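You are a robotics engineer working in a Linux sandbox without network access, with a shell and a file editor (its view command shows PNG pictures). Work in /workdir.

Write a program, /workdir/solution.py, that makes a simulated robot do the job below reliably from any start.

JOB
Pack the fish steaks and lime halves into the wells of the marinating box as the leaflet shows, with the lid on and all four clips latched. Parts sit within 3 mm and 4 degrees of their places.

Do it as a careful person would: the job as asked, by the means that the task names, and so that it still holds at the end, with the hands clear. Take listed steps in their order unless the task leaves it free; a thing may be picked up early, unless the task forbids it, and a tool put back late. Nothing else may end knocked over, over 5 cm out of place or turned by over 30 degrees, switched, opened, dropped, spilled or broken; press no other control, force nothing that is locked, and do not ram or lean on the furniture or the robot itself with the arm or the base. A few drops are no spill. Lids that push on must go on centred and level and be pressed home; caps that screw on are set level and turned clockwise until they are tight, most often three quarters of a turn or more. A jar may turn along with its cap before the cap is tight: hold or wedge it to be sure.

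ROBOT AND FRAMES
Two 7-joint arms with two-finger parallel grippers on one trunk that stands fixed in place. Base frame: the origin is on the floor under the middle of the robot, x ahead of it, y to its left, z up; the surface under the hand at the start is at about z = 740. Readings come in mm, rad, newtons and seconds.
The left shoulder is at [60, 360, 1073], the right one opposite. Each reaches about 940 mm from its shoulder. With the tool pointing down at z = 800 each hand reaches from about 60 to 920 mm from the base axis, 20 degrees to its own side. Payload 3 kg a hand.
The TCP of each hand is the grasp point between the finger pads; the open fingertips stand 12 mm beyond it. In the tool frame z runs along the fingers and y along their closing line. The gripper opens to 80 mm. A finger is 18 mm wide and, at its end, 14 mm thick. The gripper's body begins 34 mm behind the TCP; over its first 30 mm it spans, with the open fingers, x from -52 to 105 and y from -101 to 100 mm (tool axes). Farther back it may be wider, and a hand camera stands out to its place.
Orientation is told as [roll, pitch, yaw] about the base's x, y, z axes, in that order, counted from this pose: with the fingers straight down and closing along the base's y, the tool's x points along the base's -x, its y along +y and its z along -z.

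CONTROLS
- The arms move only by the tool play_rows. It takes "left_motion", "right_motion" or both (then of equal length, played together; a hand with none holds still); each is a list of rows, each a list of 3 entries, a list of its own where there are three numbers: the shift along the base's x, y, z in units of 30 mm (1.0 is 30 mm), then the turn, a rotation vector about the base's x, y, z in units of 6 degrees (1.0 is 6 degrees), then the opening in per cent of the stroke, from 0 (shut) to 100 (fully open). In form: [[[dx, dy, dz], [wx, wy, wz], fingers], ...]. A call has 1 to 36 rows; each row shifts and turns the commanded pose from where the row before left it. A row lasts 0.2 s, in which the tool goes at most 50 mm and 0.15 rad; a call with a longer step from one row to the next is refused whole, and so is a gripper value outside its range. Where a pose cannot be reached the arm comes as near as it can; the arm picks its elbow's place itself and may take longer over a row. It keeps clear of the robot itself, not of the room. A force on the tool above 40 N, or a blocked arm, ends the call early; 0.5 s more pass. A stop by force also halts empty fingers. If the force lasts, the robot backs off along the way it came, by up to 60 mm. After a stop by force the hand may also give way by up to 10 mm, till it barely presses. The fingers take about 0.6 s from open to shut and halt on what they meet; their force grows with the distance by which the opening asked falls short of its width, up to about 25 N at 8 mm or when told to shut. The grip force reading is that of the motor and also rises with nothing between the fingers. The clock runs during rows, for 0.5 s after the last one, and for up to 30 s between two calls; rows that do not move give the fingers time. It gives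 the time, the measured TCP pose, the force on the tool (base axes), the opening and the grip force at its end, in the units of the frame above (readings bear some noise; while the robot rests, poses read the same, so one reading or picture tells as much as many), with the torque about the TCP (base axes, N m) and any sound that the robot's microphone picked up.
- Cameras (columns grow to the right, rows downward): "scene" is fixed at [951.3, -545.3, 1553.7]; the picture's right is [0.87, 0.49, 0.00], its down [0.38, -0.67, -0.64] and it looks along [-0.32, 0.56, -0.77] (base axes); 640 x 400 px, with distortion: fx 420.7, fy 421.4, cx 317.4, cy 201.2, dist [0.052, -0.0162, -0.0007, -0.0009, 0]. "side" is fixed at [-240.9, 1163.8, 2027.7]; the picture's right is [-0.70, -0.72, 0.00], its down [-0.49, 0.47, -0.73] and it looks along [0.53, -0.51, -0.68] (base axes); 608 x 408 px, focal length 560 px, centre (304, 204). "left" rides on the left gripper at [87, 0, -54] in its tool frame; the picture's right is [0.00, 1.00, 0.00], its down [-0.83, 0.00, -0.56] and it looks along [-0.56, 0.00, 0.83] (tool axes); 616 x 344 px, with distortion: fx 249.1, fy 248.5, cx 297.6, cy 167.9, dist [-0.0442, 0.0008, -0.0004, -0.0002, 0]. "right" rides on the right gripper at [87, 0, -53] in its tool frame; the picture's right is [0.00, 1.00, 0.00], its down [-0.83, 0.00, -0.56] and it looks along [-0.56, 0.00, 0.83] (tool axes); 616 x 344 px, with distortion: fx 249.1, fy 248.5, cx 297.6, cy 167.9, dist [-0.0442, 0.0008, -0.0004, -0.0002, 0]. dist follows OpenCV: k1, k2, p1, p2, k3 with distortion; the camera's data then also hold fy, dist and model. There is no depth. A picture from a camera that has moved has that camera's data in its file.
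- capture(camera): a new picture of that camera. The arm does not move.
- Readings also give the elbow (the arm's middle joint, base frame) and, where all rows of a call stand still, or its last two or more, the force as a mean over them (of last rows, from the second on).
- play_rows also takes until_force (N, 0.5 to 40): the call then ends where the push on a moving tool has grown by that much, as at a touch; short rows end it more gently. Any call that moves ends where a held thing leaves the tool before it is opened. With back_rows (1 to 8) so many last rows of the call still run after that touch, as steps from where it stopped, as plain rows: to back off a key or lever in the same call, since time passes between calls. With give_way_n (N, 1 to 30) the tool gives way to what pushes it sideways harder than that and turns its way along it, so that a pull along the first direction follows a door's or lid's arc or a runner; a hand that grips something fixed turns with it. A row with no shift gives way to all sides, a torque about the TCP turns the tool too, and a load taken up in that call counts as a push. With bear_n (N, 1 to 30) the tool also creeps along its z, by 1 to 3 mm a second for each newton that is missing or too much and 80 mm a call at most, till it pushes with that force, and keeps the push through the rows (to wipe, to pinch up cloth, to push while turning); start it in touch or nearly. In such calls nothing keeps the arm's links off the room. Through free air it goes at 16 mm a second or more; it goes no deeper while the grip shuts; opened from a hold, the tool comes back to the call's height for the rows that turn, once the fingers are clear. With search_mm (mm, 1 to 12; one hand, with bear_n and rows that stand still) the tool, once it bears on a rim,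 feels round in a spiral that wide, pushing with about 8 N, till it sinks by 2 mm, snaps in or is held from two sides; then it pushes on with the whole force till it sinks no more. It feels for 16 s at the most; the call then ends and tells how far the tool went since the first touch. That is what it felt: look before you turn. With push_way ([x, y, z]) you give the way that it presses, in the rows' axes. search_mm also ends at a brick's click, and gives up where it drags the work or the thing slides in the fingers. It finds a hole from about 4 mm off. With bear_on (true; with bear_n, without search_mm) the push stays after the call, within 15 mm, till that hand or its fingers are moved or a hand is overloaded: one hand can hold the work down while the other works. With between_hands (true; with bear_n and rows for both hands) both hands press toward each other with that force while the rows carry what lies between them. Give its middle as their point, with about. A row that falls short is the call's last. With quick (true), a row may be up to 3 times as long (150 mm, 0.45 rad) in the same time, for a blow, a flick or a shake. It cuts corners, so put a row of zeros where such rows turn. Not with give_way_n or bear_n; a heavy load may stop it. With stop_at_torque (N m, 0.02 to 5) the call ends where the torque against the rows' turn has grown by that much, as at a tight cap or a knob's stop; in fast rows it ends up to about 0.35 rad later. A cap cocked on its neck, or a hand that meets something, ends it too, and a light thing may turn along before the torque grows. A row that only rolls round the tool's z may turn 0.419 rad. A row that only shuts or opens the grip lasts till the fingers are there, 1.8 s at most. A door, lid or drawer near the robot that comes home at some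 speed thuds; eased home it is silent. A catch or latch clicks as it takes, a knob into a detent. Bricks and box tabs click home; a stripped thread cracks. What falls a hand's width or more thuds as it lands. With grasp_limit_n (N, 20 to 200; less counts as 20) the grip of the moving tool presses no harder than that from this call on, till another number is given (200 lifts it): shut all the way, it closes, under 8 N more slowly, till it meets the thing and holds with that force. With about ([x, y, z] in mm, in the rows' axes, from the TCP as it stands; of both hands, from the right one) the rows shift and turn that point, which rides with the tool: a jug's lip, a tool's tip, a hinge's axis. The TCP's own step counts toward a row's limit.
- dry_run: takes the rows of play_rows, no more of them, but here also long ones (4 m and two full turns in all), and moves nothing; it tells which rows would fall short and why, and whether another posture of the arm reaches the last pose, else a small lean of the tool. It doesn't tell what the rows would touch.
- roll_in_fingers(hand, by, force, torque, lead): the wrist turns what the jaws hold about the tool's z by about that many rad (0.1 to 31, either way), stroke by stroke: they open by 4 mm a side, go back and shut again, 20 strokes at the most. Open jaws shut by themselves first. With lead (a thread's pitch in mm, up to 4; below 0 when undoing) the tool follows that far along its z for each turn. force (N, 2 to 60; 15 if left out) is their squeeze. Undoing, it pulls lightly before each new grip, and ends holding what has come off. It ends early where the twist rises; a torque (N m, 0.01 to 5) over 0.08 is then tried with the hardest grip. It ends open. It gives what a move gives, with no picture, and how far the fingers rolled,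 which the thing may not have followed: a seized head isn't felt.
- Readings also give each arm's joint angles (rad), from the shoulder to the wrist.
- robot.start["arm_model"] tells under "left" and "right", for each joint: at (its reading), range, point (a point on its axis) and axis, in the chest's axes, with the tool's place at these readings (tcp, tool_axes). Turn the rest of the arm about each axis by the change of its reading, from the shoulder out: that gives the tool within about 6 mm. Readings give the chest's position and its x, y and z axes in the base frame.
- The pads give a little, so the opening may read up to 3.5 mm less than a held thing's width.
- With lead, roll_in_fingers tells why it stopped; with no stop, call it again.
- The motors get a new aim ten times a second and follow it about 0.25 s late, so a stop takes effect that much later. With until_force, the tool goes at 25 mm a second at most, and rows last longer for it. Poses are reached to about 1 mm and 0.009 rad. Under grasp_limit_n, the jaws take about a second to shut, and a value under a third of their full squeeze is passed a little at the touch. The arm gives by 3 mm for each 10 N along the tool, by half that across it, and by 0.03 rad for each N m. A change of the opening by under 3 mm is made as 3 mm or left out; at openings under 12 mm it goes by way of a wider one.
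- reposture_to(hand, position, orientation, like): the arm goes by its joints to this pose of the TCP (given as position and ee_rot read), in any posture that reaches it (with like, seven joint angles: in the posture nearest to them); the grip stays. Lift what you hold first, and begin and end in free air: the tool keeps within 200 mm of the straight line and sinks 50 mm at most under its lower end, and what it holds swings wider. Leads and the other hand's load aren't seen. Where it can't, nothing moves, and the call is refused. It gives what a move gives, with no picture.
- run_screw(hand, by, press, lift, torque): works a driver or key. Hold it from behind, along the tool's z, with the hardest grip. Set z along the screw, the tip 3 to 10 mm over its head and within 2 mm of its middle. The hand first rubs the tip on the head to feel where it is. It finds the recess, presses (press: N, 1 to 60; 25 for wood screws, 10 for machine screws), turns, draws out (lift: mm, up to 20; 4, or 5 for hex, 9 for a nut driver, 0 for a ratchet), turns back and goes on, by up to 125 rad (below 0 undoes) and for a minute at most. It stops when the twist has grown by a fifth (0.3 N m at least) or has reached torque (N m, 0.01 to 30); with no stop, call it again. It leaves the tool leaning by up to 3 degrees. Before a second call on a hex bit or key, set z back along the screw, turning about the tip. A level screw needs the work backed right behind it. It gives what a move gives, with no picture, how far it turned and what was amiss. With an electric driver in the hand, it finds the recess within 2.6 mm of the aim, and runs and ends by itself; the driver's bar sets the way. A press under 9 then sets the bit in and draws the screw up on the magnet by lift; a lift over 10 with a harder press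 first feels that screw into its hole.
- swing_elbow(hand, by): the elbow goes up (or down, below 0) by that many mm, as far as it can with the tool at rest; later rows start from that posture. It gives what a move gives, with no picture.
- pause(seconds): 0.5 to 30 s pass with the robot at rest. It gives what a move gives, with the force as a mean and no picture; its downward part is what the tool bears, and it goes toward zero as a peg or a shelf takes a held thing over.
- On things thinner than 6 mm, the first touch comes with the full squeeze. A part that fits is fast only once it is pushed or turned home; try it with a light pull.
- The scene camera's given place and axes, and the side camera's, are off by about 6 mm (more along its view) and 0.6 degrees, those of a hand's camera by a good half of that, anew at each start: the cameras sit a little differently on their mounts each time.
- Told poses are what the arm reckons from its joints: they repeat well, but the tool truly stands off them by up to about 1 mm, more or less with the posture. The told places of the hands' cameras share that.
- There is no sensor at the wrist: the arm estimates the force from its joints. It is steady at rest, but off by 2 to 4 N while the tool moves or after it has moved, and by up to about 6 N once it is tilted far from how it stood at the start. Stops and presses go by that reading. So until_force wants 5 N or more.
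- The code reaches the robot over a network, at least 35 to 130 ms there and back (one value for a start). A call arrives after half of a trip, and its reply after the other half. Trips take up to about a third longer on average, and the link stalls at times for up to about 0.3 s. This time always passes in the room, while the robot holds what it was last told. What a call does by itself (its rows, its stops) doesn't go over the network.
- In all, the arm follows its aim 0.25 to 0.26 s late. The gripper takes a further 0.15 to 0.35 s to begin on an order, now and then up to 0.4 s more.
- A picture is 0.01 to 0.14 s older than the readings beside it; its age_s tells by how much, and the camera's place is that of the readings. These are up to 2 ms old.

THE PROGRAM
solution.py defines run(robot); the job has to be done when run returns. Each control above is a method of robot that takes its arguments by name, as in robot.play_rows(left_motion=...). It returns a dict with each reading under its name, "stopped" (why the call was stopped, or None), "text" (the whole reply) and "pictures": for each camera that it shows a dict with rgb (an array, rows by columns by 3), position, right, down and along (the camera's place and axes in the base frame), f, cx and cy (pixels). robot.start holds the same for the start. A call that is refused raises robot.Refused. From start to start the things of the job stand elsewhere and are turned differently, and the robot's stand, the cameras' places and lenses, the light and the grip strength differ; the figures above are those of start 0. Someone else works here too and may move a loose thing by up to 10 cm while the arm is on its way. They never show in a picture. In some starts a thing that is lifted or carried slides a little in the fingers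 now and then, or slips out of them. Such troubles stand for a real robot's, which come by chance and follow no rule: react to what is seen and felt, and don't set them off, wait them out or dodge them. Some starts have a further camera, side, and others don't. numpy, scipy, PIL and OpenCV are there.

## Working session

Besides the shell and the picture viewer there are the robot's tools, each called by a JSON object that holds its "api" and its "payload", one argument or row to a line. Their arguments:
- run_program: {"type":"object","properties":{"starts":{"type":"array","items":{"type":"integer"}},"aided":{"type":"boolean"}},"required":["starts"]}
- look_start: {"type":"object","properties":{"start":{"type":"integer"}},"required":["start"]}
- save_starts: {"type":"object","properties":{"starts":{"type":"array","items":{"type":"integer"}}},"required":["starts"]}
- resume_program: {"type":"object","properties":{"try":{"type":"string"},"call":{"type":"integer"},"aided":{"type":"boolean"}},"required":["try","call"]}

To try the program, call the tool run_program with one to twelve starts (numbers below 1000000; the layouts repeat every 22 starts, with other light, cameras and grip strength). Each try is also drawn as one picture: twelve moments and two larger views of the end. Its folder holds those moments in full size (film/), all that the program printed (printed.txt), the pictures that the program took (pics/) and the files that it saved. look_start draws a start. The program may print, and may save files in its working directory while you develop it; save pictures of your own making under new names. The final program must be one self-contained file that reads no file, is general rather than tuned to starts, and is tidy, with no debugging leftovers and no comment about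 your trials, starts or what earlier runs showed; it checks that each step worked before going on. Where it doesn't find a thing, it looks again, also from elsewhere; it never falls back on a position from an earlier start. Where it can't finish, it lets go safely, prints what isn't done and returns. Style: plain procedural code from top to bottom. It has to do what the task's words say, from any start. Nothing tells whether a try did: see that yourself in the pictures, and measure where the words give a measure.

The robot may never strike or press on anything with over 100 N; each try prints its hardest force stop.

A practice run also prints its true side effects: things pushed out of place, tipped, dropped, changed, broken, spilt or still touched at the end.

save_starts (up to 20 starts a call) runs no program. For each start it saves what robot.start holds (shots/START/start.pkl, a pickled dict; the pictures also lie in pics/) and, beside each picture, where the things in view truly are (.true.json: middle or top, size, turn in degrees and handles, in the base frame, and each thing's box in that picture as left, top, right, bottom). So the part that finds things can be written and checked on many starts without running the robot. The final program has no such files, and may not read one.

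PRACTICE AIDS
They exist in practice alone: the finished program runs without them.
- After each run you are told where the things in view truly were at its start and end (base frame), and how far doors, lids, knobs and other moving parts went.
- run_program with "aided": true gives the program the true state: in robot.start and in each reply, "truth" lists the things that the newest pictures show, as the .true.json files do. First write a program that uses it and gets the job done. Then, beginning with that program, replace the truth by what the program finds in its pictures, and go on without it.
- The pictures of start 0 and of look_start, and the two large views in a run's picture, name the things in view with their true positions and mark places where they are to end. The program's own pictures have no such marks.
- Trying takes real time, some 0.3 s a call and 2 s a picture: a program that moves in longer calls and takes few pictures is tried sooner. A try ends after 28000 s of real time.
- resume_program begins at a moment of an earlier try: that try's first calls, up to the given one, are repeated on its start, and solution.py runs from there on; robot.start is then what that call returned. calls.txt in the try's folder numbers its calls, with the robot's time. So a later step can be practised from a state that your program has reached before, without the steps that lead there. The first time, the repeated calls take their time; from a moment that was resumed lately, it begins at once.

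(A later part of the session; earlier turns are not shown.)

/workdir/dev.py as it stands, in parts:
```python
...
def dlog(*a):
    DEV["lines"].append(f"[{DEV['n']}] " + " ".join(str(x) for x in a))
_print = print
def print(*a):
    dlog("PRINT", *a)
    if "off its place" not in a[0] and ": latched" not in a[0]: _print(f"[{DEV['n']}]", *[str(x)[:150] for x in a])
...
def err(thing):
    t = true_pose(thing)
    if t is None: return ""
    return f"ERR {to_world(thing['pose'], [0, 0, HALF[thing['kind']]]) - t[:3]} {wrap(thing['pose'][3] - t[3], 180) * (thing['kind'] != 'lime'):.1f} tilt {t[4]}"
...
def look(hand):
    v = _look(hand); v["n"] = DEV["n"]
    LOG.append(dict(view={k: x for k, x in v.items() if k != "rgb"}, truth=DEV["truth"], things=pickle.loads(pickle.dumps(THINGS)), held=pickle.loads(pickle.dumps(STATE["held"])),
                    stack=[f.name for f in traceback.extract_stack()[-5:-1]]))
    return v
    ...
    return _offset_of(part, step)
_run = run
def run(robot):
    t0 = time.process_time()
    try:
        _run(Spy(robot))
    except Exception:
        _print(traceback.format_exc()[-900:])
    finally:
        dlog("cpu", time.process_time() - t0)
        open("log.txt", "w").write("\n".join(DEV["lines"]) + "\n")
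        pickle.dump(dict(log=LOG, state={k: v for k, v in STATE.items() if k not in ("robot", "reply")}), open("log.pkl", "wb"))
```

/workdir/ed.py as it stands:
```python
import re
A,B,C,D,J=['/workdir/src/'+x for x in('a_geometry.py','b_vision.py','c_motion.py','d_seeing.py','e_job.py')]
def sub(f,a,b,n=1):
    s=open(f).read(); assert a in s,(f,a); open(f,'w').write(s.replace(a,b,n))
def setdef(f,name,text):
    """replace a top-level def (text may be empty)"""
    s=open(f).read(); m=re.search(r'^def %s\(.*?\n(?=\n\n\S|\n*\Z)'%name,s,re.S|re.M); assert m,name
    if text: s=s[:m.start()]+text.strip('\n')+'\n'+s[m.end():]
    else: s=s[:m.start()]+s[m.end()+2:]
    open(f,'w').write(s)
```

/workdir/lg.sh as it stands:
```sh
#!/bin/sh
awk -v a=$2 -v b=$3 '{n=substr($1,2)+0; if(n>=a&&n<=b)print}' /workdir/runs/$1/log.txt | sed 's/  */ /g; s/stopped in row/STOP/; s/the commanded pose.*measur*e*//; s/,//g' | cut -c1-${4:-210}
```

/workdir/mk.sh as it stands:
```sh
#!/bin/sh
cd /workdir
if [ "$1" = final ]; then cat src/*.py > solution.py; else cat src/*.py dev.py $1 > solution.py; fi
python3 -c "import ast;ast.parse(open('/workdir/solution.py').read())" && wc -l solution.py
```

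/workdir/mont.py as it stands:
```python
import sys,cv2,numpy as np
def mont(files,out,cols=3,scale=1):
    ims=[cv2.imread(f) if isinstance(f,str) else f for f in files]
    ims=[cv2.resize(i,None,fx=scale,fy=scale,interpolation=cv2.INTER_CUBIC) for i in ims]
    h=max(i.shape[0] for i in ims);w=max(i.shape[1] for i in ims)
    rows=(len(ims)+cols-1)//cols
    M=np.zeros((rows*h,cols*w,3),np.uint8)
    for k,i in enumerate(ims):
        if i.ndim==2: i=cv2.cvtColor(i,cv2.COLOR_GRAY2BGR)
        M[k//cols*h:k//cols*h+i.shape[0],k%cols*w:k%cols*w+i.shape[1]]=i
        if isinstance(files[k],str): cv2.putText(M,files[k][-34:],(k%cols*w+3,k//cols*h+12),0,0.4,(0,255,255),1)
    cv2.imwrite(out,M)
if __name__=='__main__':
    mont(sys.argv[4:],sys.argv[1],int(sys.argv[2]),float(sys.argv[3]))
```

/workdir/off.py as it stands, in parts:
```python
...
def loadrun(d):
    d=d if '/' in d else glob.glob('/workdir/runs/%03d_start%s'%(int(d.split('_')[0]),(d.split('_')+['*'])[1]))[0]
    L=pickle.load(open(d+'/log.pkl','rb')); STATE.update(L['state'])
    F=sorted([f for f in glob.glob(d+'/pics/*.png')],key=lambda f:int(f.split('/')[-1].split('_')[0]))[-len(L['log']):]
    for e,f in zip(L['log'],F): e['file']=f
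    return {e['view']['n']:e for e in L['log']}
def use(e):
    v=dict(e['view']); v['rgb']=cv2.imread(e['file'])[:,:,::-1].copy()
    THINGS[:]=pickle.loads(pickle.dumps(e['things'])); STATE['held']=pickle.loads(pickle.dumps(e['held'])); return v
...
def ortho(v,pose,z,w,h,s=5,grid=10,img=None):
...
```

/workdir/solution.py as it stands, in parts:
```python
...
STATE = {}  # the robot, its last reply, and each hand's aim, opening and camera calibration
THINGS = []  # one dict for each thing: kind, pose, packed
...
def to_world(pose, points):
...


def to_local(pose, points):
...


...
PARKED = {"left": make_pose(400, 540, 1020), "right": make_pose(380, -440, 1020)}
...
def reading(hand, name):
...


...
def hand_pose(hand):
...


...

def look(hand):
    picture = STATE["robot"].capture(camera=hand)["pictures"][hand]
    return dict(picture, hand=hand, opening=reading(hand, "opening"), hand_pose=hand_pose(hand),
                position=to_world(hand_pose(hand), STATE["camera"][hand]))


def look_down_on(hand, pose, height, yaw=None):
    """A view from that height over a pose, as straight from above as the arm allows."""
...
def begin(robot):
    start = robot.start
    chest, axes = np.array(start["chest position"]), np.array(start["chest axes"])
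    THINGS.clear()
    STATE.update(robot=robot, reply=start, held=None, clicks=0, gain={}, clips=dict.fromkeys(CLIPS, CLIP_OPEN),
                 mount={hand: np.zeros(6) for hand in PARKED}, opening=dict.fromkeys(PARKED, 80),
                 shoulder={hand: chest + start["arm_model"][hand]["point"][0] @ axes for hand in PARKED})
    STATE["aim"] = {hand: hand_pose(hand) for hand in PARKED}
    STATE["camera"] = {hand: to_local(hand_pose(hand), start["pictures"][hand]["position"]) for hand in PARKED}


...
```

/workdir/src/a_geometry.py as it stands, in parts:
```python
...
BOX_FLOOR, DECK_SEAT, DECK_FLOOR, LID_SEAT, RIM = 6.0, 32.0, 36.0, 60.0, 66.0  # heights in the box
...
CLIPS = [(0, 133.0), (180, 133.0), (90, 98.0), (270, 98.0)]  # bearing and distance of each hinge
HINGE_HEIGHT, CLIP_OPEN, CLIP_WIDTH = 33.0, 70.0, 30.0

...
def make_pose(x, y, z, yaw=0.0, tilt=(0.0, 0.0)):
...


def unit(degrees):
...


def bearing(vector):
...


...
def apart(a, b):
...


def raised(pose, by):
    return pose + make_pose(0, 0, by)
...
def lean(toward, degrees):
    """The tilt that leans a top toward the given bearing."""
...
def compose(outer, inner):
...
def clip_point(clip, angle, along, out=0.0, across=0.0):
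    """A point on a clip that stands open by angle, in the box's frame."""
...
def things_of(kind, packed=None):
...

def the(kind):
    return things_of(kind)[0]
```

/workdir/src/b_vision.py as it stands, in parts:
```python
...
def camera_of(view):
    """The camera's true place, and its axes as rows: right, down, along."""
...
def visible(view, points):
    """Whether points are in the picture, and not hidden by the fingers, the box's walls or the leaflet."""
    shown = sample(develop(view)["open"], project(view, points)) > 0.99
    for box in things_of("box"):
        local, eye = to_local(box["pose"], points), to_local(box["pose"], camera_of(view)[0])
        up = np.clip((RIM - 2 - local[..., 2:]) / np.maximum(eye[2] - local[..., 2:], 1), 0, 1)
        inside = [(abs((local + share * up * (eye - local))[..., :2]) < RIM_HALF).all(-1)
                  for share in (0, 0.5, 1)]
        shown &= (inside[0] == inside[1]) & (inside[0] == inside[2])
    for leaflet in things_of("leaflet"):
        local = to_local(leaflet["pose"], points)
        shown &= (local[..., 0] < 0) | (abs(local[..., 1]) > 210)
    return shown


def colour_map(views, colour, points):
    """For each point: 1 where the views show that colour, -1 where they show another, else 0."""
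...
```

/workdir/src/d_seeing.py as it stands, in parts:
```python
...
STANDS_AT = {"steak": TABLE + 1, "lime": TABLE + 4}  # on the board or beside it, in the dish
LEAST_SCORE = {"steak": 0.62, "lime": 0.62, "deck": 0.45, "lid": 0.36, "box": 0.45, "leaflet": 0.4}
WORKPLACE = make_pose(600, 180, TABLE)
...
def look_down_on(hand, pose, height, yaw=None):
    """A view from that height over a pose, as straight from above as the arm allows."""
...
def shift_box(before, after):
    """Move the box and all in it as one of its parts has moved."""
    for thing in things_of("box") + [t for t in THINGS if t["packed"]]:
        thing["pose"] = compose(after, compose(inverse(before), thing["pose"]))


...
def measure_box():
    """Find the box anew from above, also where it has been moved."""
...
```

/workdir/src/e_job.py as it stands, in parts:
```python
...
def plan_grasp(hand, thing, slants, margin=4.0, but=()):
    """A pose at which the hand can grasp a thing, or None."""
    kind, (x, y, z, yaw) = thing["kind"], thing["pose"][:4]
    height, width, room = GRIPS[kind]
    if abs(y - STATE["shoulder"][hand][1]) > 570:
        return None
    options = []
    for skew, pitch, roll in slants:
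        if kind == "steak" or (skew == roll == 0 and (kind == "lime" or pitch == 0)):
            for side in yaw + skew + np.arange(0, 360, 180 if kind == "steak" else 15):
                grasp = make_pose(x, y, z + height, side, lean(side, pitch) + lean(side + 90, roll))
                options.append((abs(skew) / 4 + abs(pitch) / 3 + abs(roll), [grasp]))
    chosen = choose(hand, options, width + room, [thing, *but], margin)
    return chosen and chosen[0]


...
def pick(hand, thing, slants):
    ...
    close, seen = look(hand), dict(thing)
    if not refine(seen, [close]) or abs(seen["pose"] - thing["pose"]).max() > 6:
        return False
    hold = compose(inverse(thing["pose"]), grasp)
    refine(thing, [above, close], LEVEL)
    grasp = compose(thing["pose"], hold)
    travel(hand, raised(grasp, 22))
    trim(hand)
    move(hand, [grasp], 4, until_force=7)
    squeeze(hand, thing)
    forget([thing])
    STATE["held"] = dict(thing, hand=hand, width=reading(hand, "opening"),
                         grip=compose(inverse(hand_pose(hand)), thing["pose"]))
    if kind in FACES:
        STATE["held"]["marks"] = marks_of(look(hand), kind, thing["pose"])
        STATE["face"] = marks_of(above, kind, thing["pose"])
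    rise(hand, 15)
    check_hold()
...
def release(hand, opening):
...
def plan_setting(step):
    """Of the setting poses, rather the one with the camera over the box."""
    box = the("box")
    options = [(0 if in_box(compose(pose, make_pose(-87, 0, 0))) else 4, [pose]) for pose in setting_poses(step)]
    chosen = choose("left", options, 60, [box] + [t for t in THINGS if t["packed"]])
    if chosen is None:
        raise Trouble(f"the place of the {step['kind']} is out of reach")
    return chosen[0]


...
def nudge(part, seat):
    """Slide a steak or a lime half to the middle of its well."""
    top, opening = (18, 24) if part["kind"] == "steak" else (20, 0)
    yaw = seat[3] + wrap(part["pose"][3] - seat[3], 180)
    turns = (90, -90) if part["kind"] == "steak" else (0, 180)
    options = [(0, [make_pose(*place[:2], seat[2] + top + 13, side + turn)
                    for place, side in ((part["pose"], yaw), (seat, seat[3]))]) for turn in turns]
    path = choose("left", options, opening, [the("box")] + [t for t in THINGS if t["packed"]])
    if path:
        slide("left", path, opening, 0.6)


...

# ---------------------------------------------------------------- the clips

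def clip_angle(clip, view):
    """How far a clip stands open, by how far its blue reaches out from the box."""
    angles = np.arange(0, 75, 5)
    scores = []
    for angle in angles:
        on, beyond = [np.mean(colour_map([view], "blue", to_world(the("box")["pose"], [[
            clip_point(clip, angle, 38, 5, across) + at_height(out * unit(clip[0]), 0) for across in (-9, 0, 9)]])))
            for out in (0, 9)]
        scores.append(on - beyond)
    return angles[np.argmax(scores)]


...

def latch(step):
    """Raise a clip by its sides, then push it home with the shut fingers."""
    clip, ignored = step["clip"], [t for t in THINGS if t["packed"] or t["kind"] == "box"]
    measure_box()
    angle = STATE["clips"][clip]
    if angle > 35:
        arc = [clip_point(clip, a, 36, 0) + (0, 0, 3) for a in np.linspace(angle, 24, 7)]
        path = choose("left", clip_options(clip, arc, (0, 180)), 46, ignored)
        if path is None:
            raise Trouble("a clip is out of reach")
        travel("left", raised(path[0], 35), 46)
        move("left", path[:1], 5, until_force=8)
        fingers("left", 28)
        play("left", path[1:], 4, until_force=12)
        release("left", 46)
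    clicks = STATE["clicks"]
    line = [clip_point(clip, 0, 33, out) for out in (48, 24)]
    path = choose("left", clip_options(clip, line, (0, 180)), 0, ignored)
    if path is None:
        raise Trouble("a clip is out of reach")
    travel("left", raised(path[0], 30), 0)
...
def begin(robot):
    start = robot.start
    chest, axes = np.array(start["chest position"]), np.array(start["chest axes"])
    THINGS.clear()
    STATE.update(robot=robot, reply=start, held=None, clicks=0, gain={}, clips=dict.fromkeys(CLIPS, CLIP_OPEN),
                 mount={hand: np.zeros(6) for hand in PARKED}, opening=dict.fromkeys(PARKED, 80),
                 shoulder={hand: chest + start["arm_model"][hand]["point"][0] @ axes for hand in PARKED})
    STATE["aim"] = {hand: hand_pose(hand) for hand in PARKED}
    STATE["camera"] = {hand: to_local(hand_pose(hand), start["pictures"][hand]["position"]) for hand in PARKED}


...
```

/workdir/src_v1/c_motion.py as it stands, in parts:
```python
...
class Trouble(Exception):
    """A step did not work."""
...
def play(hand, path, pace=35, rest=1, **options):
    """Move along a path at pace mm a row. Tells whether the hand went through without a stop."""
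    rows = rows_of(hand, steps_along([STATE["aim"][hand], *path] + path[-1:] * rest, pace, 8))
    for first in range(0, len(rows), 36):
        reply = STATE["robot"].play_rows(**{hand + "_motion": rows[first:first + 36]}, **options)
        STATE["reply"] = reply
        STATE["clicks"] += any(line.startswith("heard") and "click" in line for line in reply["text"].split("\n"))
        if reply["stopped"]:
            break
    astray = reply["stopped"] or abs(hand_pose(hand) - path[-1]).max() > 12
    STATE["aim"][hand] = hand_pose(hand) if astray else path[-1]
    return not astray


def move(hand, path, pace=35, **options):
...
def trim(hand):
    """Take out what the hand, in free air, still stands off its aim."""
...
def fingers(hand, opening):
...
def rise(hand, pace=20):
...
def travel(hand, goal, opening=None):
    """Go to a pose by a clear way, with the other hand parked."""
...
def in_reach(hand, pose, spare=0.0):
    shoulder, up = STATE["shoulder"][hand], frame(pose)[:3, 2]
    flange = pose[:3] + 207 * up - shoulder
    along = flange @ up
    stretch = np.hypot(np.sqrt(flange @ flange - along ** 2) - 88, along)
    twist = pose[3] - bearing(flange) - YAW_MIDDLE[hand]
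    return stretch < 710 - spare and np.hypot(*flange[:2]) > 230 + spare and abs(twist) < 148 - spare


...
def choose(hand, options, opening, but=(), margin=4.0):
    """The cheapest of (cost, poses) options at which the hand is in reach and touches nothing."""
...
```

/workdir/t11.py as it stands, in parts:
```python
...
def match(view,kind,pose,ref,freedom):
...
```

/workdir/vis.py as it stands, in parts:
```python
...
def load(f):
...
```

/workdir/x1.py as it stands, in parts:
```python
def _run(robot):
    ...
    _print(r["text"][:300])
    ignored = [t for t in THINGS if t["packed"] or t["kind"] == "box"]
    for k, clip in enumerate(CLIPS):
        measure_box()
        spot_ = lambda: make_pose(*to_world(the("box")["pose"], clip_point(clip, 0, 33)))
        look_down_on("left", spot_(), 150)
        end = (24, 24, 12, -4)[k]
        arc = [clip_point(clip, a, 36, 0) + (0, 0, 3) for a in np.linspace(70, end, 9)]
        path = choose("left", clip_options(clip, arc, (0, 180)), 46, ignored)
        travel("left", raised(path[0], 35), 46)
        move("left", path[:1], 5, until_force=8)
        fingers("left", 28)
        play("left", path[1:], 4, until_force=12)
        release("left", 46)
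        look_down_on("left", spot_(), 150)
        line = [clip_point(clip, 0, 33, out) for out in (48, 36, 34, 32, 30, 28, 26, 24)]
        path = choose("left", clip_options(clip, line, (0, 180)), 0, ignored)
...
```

```bash
cd /workdir && python3 - <<'E'
exec(open('/workdir/ed.py').read())
sub(J,'''    STATE["camera"] = {hand: to_local(hand_pose(hand), start["pictures"][hand]["position"]) for hand in PARKED}
''','')
sub(J,'gain={},','gain={}, camera={},')
setdef(D,'look','''
def look(hand):
    """A view from a hand's camera, whose place is reckoned from that of the hand."""
    picture, pose = STATE["robot"].capture(camera=hand)["pictures"][hand], hand_pose(hand)
    camera = STATE["camera"].setdefault(hand, to_local(pose, picture["position"]))
    return dict(picture, hand=hand, hand_pose=pose, position=to_world(pose, camera), opening=reading(hand, "opening"))
''')
E
cat > mkres.py <<'E'
"""mkres.py RUN CALL [script]: solution.py that resumes with the state of that run"""
import sys,pickle,base64,os,zlib
folder,call=sys.argv[1],int(sys.argv[2])
L=pickle.load(open(f"/workdir/runs/{folder}/log.pkl","rb")); e=[e for e in L["log"] if e["view"]["n"]<=call][-1]
st={k:L["state"][k] for k in ("mount","gain","table","camera") if k in L["state"]}; st.update(e.get("state",{})); st["held"]=e["held"]
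blob=base64.b64encode(zlib.compress(pickle.dumps((st,e["things"]))))
body=open(sys.argv[3]).read() if len(sys.argv)>3 else '''
def get_bearings(): restore()
_ls = leaflet_steps
def leaflet_steps(): return _ls()[sum(t["packed"] for t in SAVED[1]) + sum(a == 0 for a in SAVED[0].get("clips", {}).values()):]
'''
open('/workdir/extra.py','w').write(f'''
import base64, zlib
SAVED = pickle.loads(zlib.decompress(base64.b64decode({blob!r})))
def restore():
    STATE.update(SAVED[0]); THINGS[:] = SAVED[1]; DEV["n"] = {call}
    for h in PARKED: STATE["opening"][h] = SAVED[0].get("opening", {{}}).get(h, float(reading(h, "opening")))
'''+body)
os.system('/workdir/mk.sh extra.py')
E
sed -i 's/^    restore(robot, .*/    begin(robot); restore()/' x1.py; python3 mkres.py 011_start2 562 x1.py
```

```text
1346 solution.py
```

{"api": "resume_program", "payload": {
  "try": "runs/011_start2",
  "call": 562,
  "aided": true
}}

```text
start 2: the program ran to its end; ended at 1334 s after 96 calls; force stops 0; side effects: none; picture: runs/013_start2/film.png
truly, at the start (base frame, mm): steel marinating box middle [494.0, 289.0, 773.0], turned 27.0 degrees; white upper deck middle [351.0, 603.0, 755.0], turned -112.0 degrees; clear box lid middle [654.0, 608.0, 756.0], turned 1.0 degrees; turmeric rubbed fish steak middle [249.0, -4.0, 751.0], turned 93.0 degrees; turmeric rubbed fish steak middle [281.0, -181.0, 751.0], turned 89.0 degrees; turmeric rubbed fish steak middle [368.0, -99.0, 751.0], turned 107.0 degrees; turmeric rubbed fish steak middle [517.0, -248.0, 749.0], turned -73.0 degrees; turmeric rubbed fish steak middle [618.0, -56.0, 749.0], turned 52.0 degrees; turmeric rubbed fish steak middle [603.0, 88.0, 749.0], turned 23.0 degrees; turmeric rubbed fish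 steak middle [734.0, -103.0, 749.0], turned -71.0 degrees; turmeric rubbed fish steak middle [395.0, 91.0, 749.0], turned 166.0 degrees; lime half middle [259.0, 179.0, 754.0], turned -90.0 degrees; lime half middle [259.0, 111.0, 754.0], turned -90.0 degrees; right box clip middle [634.0, 360.0, 781.0], turned to 70.0 degrees (shut 0.0, open 70.0); leaflet middle [812.0, 241.0, 873.0], turned -90.0 degrees; front box clip middle [549.0, 180.0, 781.0], turned to 70.0 degrees (shut 0.0, open 70.0)
truly, at the end (base frame, mm): steel marinating box middle [491.0, 289.0, 773.0], turned 27.0 degrees; white upper deck middle [491.0, 289.0, 787.0], turned -153.0 degrees; clear box lid middle [491.0, 290.0, 816.0], turned 27.0 degrees; turmeric rubbed fish steak middle [534.0, 361.0, 785.0], turned 27.0 degrees; turmeric rubbed fish steak middle [445.0, 218.0, 785.0], turned -153.0 degrees; turmeric rubbed fish steak middle [574.0, 286.0, 785.0], turned 30.0 degrees; turmeric rubbed fish steak middle [407.0, 293.0, 785.0], turned 28.0 degrees; lime half middle [465.0, 337.0, 786.0], turned 178.0 degrees; lime half middle [514.0, 241.0, 786.0], turned -93.0 degrees; front box clip middle [536.0, 201.0, 798.0], turned to 0.1 degrees (shut 0.0, open 70.0); right box clip middle [610.0, 350.0, 798.0], turned to 0.0 degrees (shut 0.0, open 70.0); left box clip middle [372.0, 228.0, 798.0], turned to 0.0 degrees (shut 0.0, open 70.0); leaflet middle [812.0, 241.0, 873.0], turned -90.0 degrees; back box clip middle [446.0, 377.0, 798.0], turned to 0.0 degrees (shut 0.0, open 70.0); steel fish board middle [404.0, -82.0, 741.0], turned -89.0 degrees; small steel dish middle [259.0, 145.0, 744.0], turned -90.0 degrees
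truly, parts that move: right box clip turns from 0 (shut) to 70 (open) degrees: 70 at the start, 0 to 70 on the way, 0 at the end; front box clip turns from 0 (shut) to 70 (open) degrees: 70 at the start, 0.1 to 70 on the way, 0.1 at the end; back box clip turns from 0 (shut) to 70 (open) degrees: 70 at the start, 0 to 70 on the way, 0 at the end; left box clip turns from 0 (shut) to 70 (open) degrees: 70 at the start, 0 to 70 on the way, 0 at the end
{'stopped': 'None', 'text': 'left hand would fall short: row 2 (row 2: the arm is stretched; short by 700.0 mm and 0.0 rad; no clear posture reaches the last pose from here)'} ['stopped', 'text', 'left hand would fall short', 'truth', 'pictures']
every row is in reach
```

```bash
cd /workdir && grep -E "PUSH|fit|latch run|_run run l (1[0-9]|2[0-9]) " runs/013_start2/log.txt | sed 's/  */ /g; s/stopped in row/STOP/; s/the force on the tool.*measur*e*//' | cut -c1-170; cat > t13.py <<'E'
from off import *
ims=[]
R=loadrun(sys.argv[1]); L=[e for e in R.values() if 'measure_box' not in e['stack']]
for k,e in enumerate(L):
    v=use(e); clip=CLIPS[k//3]; p=compose(the('box')['pose'],make_pose(*clip[1]*unit(clip[0]),0,clip[0]))
    ims.append(ortho(v,compose(p,make_pose(10,0,0)),68,40,26,4.5,grid=5))
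mont(ims,'tmp/m.png',3)
E
python3 t13.py 13_2
```

```text
[566] fit check_box lid [492.7 289. 800. 26.7 0. 0. ] 0.73 0.89 ERR [-1.3 0. 0. ] -0.3 tilt 0.0
[579] _run run l 10 [644.3, 366.1, 805.3] [ 0.1 -0.1 26.7] F [1.7, 0.5, 0.7] op 0.0 30.4 t 1186.1 
[579] PUSH 0 d 37.1 F 1.7 0.7 box 1.2 0
[580] PUSH 0 d 34.7 F 2.2 0.5 box 1.2 0
[581] PUSH 0 d 32.9 F 2.4 0.2 box 1.2 0
[582] PUSH 0 d 30.8 F 2.3 0.4 box 1.2 0
[583] PUSH 0 d 28.2 F 2.2 0.6 box 1.2 1
[584] PUSH 0 d 26.9 F 1.4 0.7 box 1.2 1
[585] PUSH 0 d 24.9 F 1.2 0.6 box 1.2 1
[591] fit check_box lid [493.3 288.5 800. 26.9 0. 0. ] 0.67 0.84 ERR [-0.7 -0.5 0. ] -0.1 tilt 0.0
[604] _run run l 15 [353.2, 217.0, 805.8] [ 0. 0.1 27.2] F [-0.6, 0.1, 1.4] op 0.0 29.8 t 1233.3 heard: click 
[604] PUSH 1 d 24.1 F 0.5 1.4 box -1.0 2
[610] fit check_box lid [493. 288.9 800. 27.1 0. 0. ] 0.72 0.79 ERR [-1. -0.1 0. ] 0.1 tilt 0.0
[616] _run run l 17 [443.3, 383.7, 810.3] [ 0. 0.2 -62.3] F [-2.1, 1.0, -0.9] op 32.0 16.2 t 1258.0 
[623] _run run l 10 [429.9, 408.9, 805.7] [ 0. 0.2 -62.3] F [0.9, -0.2, 1.7] op 0.0 30.4 t 1272.6 
[623] PUSH 2 d 37.2 F -0.6 1.7 box -0.3 2
[624] PUSH 2 d 35.1 F -1.0 1.9 box -0.3 2
[625] PUSH 2 d 33.0 F -0.4 1.7 box -0.3 2
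[626] PUSH 2 d 30.7 F 0.1 1.9 box -0.3 2
[627] PUSH 2 d 28.5 F -0.5 2.2 box -0.3 3
[628] PUSH 2 d 27.0 F -0.1 1.9 box -0.3 3
[629] PUSH 2 d 24.8 F 0.1 1.6 box -0.3 3
[635] fit check_box lid [491.1 289.6 800. 27.7 0. 0. ] 0.72 1.00 ERR [-0.9 0.6 0. ] -0.3 tilt 0.0
[641] _run run l 17 [537.8, 198.6, 811.2] [ 0. -0.4 -62.6] F [0.8, 1.0, 0.3] op 32.0 19.7 t 1304.9 STOP 16 (left hand): the force on the tool changed by as much as was as
[648] PUSH 3 d 36.6 F 0.9 1.1 box 0.9 3
[649] PUSH 3 d 34.5 F 1.0 1.1 box 0.9 3
[650] PUSH 3 d 32.3 F 0.8 0.9 box 0.9 3
[651] PUSH 3 d 30.3 F 1.3 1.6 box 0.9 3
[652] PUSH 3 d 27.9 F 0.2 1.4 box 0.9 4
[653] PUSH 3 d 26.3 F 0.8 1.9 box 0.9 4
[654] PUSH 3 d 24.3 F 0.7 1.3 box 0.9 4
```

View /workdir/tmp/m.png

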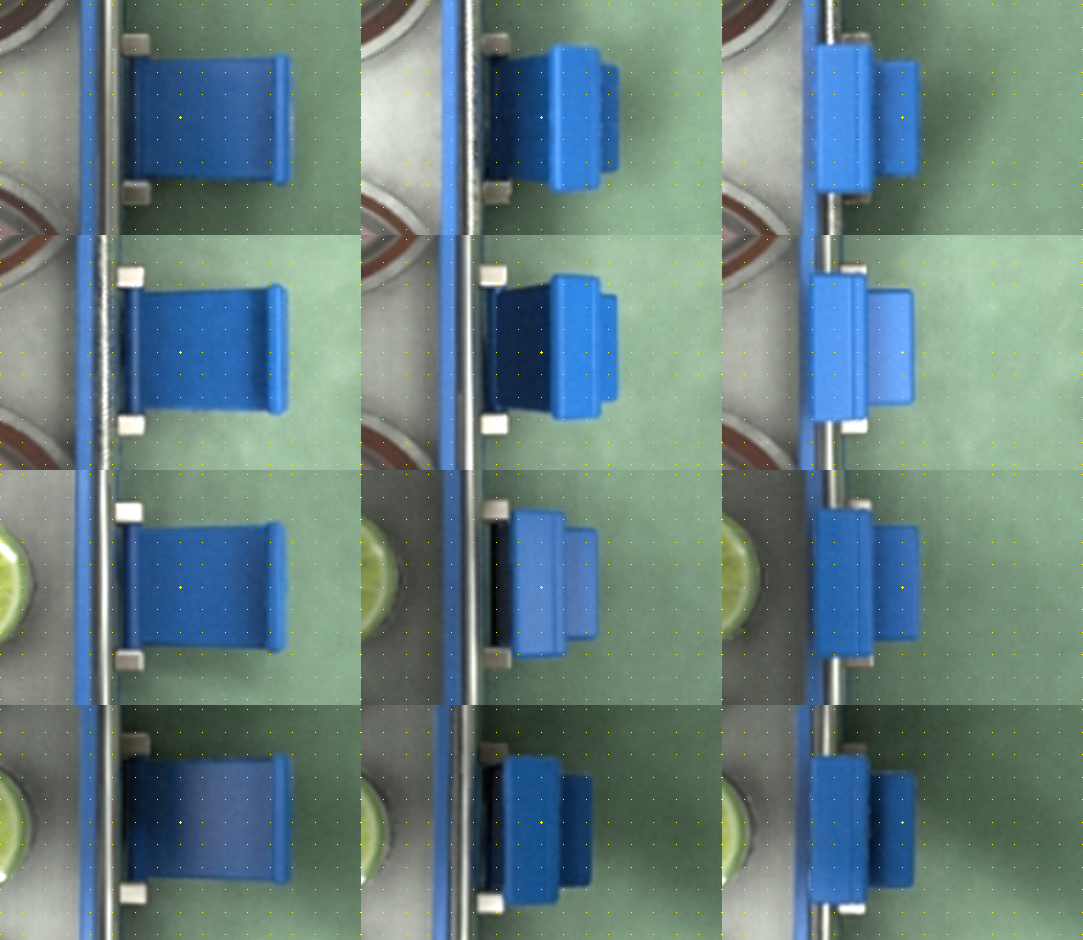

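```bash
cd /workdir && ./lg.sh 011_start2 113 116 200; ./lg.sh 011_start2 130 137 260 | grep -v "move\|spot deck\|spot lid"; ./lg.sh 011_start2 239 243 200;  ./lg.sh 011_start0 431 434 330; for r in 011_start0:302:304 011_start0:328:331 011_start1:81:83 011_start1:361:363; do ./lg.sh $(echo $r | tr : ' ') 330 | grep -v spot | cut -c1-170; done
```

```text
[113] move rise l 8 [576.2 284.0 843.8] [ -0.2 0. -63.1] F [2.2 -0.3 0.5] op 24.5 0.0 t 243.8 
[114] move travel l 10 [602.5 233.8 849.5] [ 0.1 25. -63. ] F [0.7 -0.7 0.5] op 79.7 0.1 t 247.2 
[115] fit check_box box [492.7 289.2 740.6 26.9 0. 0. ] 0.81 0.58 ERR [-1.3 0.2 0.6] -0.1 tilt 0.0
[115] spot steak 0.69@[577 283 30]
[115] fit inspect steak [576.8 283.6 748.1 27.7 0. 0. ] 1.00 1.00 ERR [-1.2 0.6 2.1] 1.7 tilt 0.0
[115] RESULT lower steak 2 est [-0.5 -0.1 1.4 0.8 0. 0. ] true [-0.9 -0.5 0. ] -1.0 tilt 0.0
[115] PRINT lower steak 2: 1.5 mm and 0.8 degrees off its place
[116] move travel l 19 [325.5 -198.0 849.8] [ -0.3 24.9 -63.2] F [0.0 -1.0 0.9] op 79.7 0.0 t 251.2 
[116] PRINT lower steak 3: the left hand was stopped on its way: None
[132] spot lime 0.62@[1110 -108 0] 0.60@[258 111 0] 0.56@[258 177 0] 0.53@[1065 -48 0]
[132] spot steak 0.94@[513 -246 110] 0.92@[393 90 160] 0.90@[600 87 20] 0.90@[615 -57 50] 0.89@[729 -102 110] 0.85@[282 -180 90] 0.57@[537 363 20] 0.54@[576 279 50] 0.41@[1089 -69 90] 0.33@[453 180 30]
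[134] spot steak 0.95@[280 -180 90]
[134] fit confirm steak [ 280.1 -180.5 741.7 88.4 0. 0. ] 1.00 1.00 ERR [-0.9 0.5 -0.3] -0.6 tilt 0.0
[136] fit pick steak [ 280.2 -179.3 742.9 88.8 0. 0. ] 1.00 1.00 ERR [-0.8 1.7 0.9] -0.2 tilt 0.0
[136] fit pick steak [ 280.1 -180. 742.6 88.6 0. 0. ] 1.00 2.00 ERR [-0.9 1. 0.6] -0.4 tilt 0.0
[239] move travel l 10 [476.5 236.0 915.7] [ -0.1 25.1 -107.3] F [0.2 -1.0 0.4] op 80.1 0.0 t 507.8 
[240] spot deck 0.72@[492 289 28]
[240] fit inspect deck [491.6 289.3 770.9 27.4 -0.2 -0.4] 0.94 0.91 ERR [-1.4 0.3 -1.1] 0.4 tilt 0.0
[240] RESULT deck est [-0.6 0.5 -0.7 0.4 -0.4 -0.2] true [-0.9 0.5 0. ] 0.0 tilt 0.0
[240] PRINT deck: 1.0 mm and 0.6 degrees off its place
[240] PRINT lime 1: no lime could be picked up
[241] move travel l 3 [475.8 235.5 923.9] [ -0.1 25.1 -107.3] F [-0.5 -1.0 0.6] op 80.1 0.0 t 509.4 
[242] spot box 0.61@[492 289 26]
[242] fit check_box box [492.5 289.1 739.7 27. 0. 0. ] 0.94 0.81 ERR [-1.5 0.1 -0.3] 0.0 tilt 0.0
[242] fit <genexpr> deck [491.7 289.1 770.9 27.5 -0.2 -0.4] 0.95 0.91 ERR [-1.4 0.1 -1.1] 0.5 tilt 0.0
[243] move travel l 20 [400.1 539.1 1020.6] [ 0.1 -0.3 -0.1] F [1.8 -0.5 0.4] op 80.1 0.0 t 514.6 
[431] move travel r 3 [838.5 -36.0 782.6] [ -6.3 19.7 167.3] F [-0.5 -0.7 -0.8] op 59.8 0.1 t 910.2 
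[432] move trim r 2 [839.3 -37.1 782.3] [ -6.2 19.7 167.3] F [-2.0 -0.4 -0.8] op 59.8 0.1 t 911.2 
[433] move pick r 7 [839.2 -36.3 761.7] [ -6.2 19.7 167.3] F [-1.9 -2.0 1.3] op 59.8 0.0 t 913.3 STOP 7 (right hand): the force on the tool changed by as much as was asked; the 
[433] PRINT upper steak 3: the right hand was stopped on its way: STOP 7 (right hand): the force on the tool changed by as much as was asked; the commanded pose now lies on the row's line as far along as the tool got
[434] fingers release r 5 [839.1 -36.2 762.0] [ -6.2 19.7 167.3] F [-2.2 -1.0 1.2] op 66.6 0.0 t 915.2 
[302] move rise l 7 [619.2 -159.5 843.9] [ 0. -0.1 -70.7] F [-1.0 2.0 1.2] op 46.6 4.9 t 636.6 inhand [ 0.7 0.6 -10.9] yaw 1 tilt 0.0
[303] move travel l 23 [659.2 -17.6 844.0] [ -0.1 1.5 -27.3] F [-1.1 1.5 0.3] op 44.5 0.0 t 638.6 STOP 8 (left hand): the held thing left the tool; the commanded pose is 
[303] PRINT upper steak 1: the left hand was stopped on its way: STOP 8 (left hand): the held thing left the tool; d one
[304] move travel l 13 [758.9 135.7 924.6] [ 0. 25.2 -72.1] F [-1.0 1.0 0.8] op 79.6 0.0 t 642.2 
[328] fingers squeeze r 5 [690.3 -284.1 760.2] [ 0.2 -0.1 7.5] F [-0.5 -1.4 0.1] op 46.9 4.4 t 691.4 
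[330] move rise r 7 [689.9 -283.7 844.1] [ 0.2 -0.1 7.5] F [-0.7 0.1 -1.1] op 44.9 0.2 t 693.6 STOP 7 (right hand): the held thing left the tool; the commanded pose is no
[330] PRINT upper steak 1: the right hand was stopped on its way: STOP 7 (right hand): the held thing left the tool; d one
[331] move travel r 15 [380.3 -440.0 1019.4] [0.1 0. 0.2] F [0.0 -0.1 -0.8] op 44.9 0.1 t 697.2 
[81] move rise l 7 [500.4 -89.0 843.8] [ 0.1 -0.1 -125.9] F [-0.4 0.2 0.5] op 46.4 5.1 t 173.0 inhand [ 1. 0.2 -9.8] yaw -1 tilt 4.0
[82] move travel l 28 [581.3 9.9 844.2] [ 1.2 -1.6 -81.7] F [-1.6 -0.3 0.0] op 44.6 0.0 t 174.9 STOP 8 (left hand): the held thing left the tool; the commanded pose is no
[82] PRINT lower steak 2: the left hand was stopped on its way: STOP 8 (left hand): the held thing left the tool; d one
[83] move travel l 13 [750.5 220.6 924.8] [ 0.3 24.9 -81.8] F [0.4 0.2 -0.6] op 79.6 0.1 t 178.5 
[361] move rise r 7 [703.8 30.3 843.7] [ 0. 0. 101.7] F [1.3 -1.6 -0.7] op 46.4 4.8 t 749.8 inhand [-0.3 -0.1 -9.7] yaw -1 tilt 0.0
[362] move travel r 11 [700.7 39.3 786.9] [ 0. 0.1 131.5] F [1.4 -1.1 0.2] op 45.0 0.2 t 752.5 STOP 11 (right hand): the held thing left the tool; the commanded pose is n
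[362] PRINT upper steak 2: the right hand was stopped on its way: STOP 11 (right hand): the held thing left the tool; d one
[363] fingers release r 5 [700.7 39.3 786.9] [ 0. 0.1 131.5] F [1.3 -1.2 0.4] op 51.8 0.1 t 754.3 
```

```bash
cd /workdir && python3 - <<'E'
exec(open('/workdir/ed.py').read())
sub(C,'''        STATE["clicks"] += any(line.startswith("heard") and "click" in line for line in reply["text"].split("\\n"))
''','')
sub(J,' clicks=0,','')
setdef(J,'clip_angle','''
def clip_angle(clip):
    """How far a clip stands open, by how far its blue reaches out from the box as seen from above."""
    box = the("box")["pose"]
    view = look_down_on("left", to_world(box, clip_point(clip, 0, RIM - HINGE_HEIGHT)), 150)
    outs = np.arange(0, 60, 0.5)
    lines = to_world(box, [[clip_point(clip, 0, 35, out, across) for out in outs] for across in (-7, 0, 7)])
    blue = colour_map([view], "blue", lines).mean(0) > 0.5
    if not blue.any():
        raise Trouble("the clip is not to be seen")
    angles = np.arange(CLIP_OPEN + 1)
    corners = np.array([[clip_point(clip, angle, *corner) for corner in CLIP_CORNERS] for angle in angles])
    eye = to_local(box, camera_of(view)[0])
    shadows = eye + (corners - eye) * (eye[2] - HINGE_HEIGHT - 35) / (eye[2] - corners[..., 2:])
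    reaches = (shadows[..., :2] @ unit(clip[0])).max(1) - clip[1]
    return CLIP_OPEN if outs[blue].max() > reaches[-1] - 3 else angles[np.argmax(reaches > outs[blue].max())]
''')
sub(J,'''the clips

''','''the clips

CLIP_CORNERS = [(41, -9.5), (41, 2.5), (35, 13.2)]  # along and out from the hinge


''')
setdef(J,'clip_options','''
def clip_path(clip, points, opening):
    """Hand poses through points in the box's frame, leaning as little as the arm's reach allows."""
    box = the("box")["pose"]
    points = to_world(box, points)
    toward = bearing(STATE["shoulder"]["left"] - points[0])
    options = [(slant, [make_pose(*point, box[3] + clip[0] + turn, lean(toward, slant)) for point in points])
               for turn in (0, 180) for slant in range(0, 41, 4)]
    path = choose("left", options, opening, box_parts())
    if path is None:
        raise Trouble("the clip is out of reach")
    return path


def raise_clip(clip, angle):
    """Pinch a clip by its sides and swing it most of the way up."""
    path = clip_path(clip, [clip_point(clip, a, 36) + (0, 0, 3) for a in np.linspace(angle, 20, 8)], 46)
    travel("left", raised(path[0], 35), 46)
    trim("left")
    move("left", path[:1], 5, until_force=8)
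    fingers("left", CLIP_WIDTH - 3)
    play("left", path[1:], 4, until_force=20)
    release("left", 46)


def push_clip(clip):
    """Push a raised clip home with the shut fingers."""
    before, home = clip_path(clip, [clip_point(clip, 0, 33, out) for out in (52, 24)], 0)
    travel("left", raised(before, 30), 0)
    move("left", [before], 5, until_force=8)
    play("left", [home], 2, rest=2)
    play("left", [before], 8)
    rise("left")
''')
setdef(J,'latch','''
def latch(step):
    clip = step["clip"]
    for _ in range(4):
        measure_box()
        angle = STATE["clips"][clip] = clip_angle(clip)
        if angle < 7:
            return
        if angle > 35:
            raise_clip(clip, angle)
        push_clip(clip)
    raise Trouble("the clip does not latch")
''')
sub(A,"33.0, 70.0, 30.0","33.0, 70.0, 32.0")
sub(A,'''def the(kind):
    return things_of(kind)[0]
''','''def the(kind):
    return things_of(kind)[0]


def box_parts():
    return [t for t in THINGS if t["packed"] or t["kind"] == "box"]
''')
sub(D,'things_of("box") + [t for t in THINGS if t["packed"]]:','box_parts():')
sub(J,'[the("box")] + [t for t in THINGS if t["packed"]]','box_parts()')
sub(J,'[box] + [t for t in THINGS if t["packed"]]','box_parts()')
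sub(J,'''    box = the("box")
    options = [(0 if in_box''','''    options = [(0 if in_box''')
sub(J,'''    if abs(y - STATE["shoulder"][hand][1]) > 570:
        return None
''','')
sub(C,'''    return stretch < 710 - spare and np.hypot(*flange[:2]) > 230 + spare and abs(twist) < 148 - spare
''','''    return (stretch < 710 - spare and np.hypot(*flange[:2]) > 230 + spare and abs(twist) < 148 - spare
            and abs(pose[1] - shoulder[1]) < 570 - spare)
''')
sub(B,'''        local = to_local(leaflet["pose"], points)
        shown &= (local[..., 0] < 0) | (abs(local[..., 1]) > 210)
''','''        local, eye = to_local(leaflet["pose"], points), to_local(leaflet["pose"], camera_of(view)[0])
        behind = np.maximum(local @ (1, 0, -0.5), 0)
        crossing = local[..., 1] + (eye[1] - local[..., 1]) * behind / (behind + abs(eye @ (1, 0, -0.5)))
        shown &= (behind == 0) | (abs(crossing) > 210)
''')
sub(D,'"lime": 0.62','"lime": 0.5')
sub(J,'''    move(hand, [grasp], 4, until_force=7)
''','''    play(hand, [grasp], 4, until_force=7)
    if hand_pose(hand)[2] > grasp[2] + 4:
        raise Trouble(f"the fingers met something on the way to the {kind}")
''')
V='/workdir/dev.py'
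sub(V,'''held=pickle.loads(pickle.dumps(STATE["held"])),''','''held=pickle.loads(pickle.dumps(STATE["held"])), state=pickle.loads(pickle.dumps({k: STATE[k] for k in ("clips", "opening", "face") if k in STATE})),''')
sub(V,'''_run = run
''','''_clip_angle = clip_angle
def clip_angle(clip):
    a = _clip_angle(clip); p = to_world(the("box")["pose"], clip_point(clip, 0, 0))
    L = [t for t in DEV["truth"] if "clip" in t["name"] and apart(t["centre"], p) < 50]
    dlog("CLIP", clip[0], a, "true", L and {k: v for k, v in L[0].items() if "turn" in k or "angle" in k or "joint" in k or "deg" in k})
    return a
_match_marks = match_marks
def match_marks(thing, *a):
    before = thing["pose"].copy(); ok = _match_marks(thing, *a)
    dlog("marks", sys._getframe(1).f_code.co_name, ok, (thing["pose"] - before)[:4], err(thing))
    return ok
_run = run
''')
sub(V,'''        _print(traceback.format_exc()[-900:])''','''        dlog("PRINT", traceback.format_exc()[-900:]); _print(traceback.format_exc()[-600:])''')
E
./mk.sh; cat > sm.py <<'E'
"""summary of runs: sm.py 014"""
import sys,glob,re,numpy as np
for f in sorted(sum([glob.glob(f'/workdir/runs/{a}*/log.txt') for a in sys.argv[1:]],[])):
    R={}; tr=[]; cl=[]
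    for l in open(f):
        m=re.match(r'\[(\d+)\] RESULT (.*) est \[(.*?)\](?: true \[(.*?)\] (\S+))?',l)
        if m:
            t=np.array((m[4] or '9 9 9').split(),float); R.setdefault(m[2],[]).append((np.linalg.norm(t),0 if 'lime' in m[2] else abs(float(m[5] or 99))))
        if 'CLIP' in l: cl.append(str(int(float(l.split()[3]))))
    print(f.split('/')[-2],' | '.join('>'.join(f'{d:.1f}/{a:.0f}' for d,a in v) for v in R.values()),'clips',','.join(cl))
E
```

```text
1338 solution.py
```

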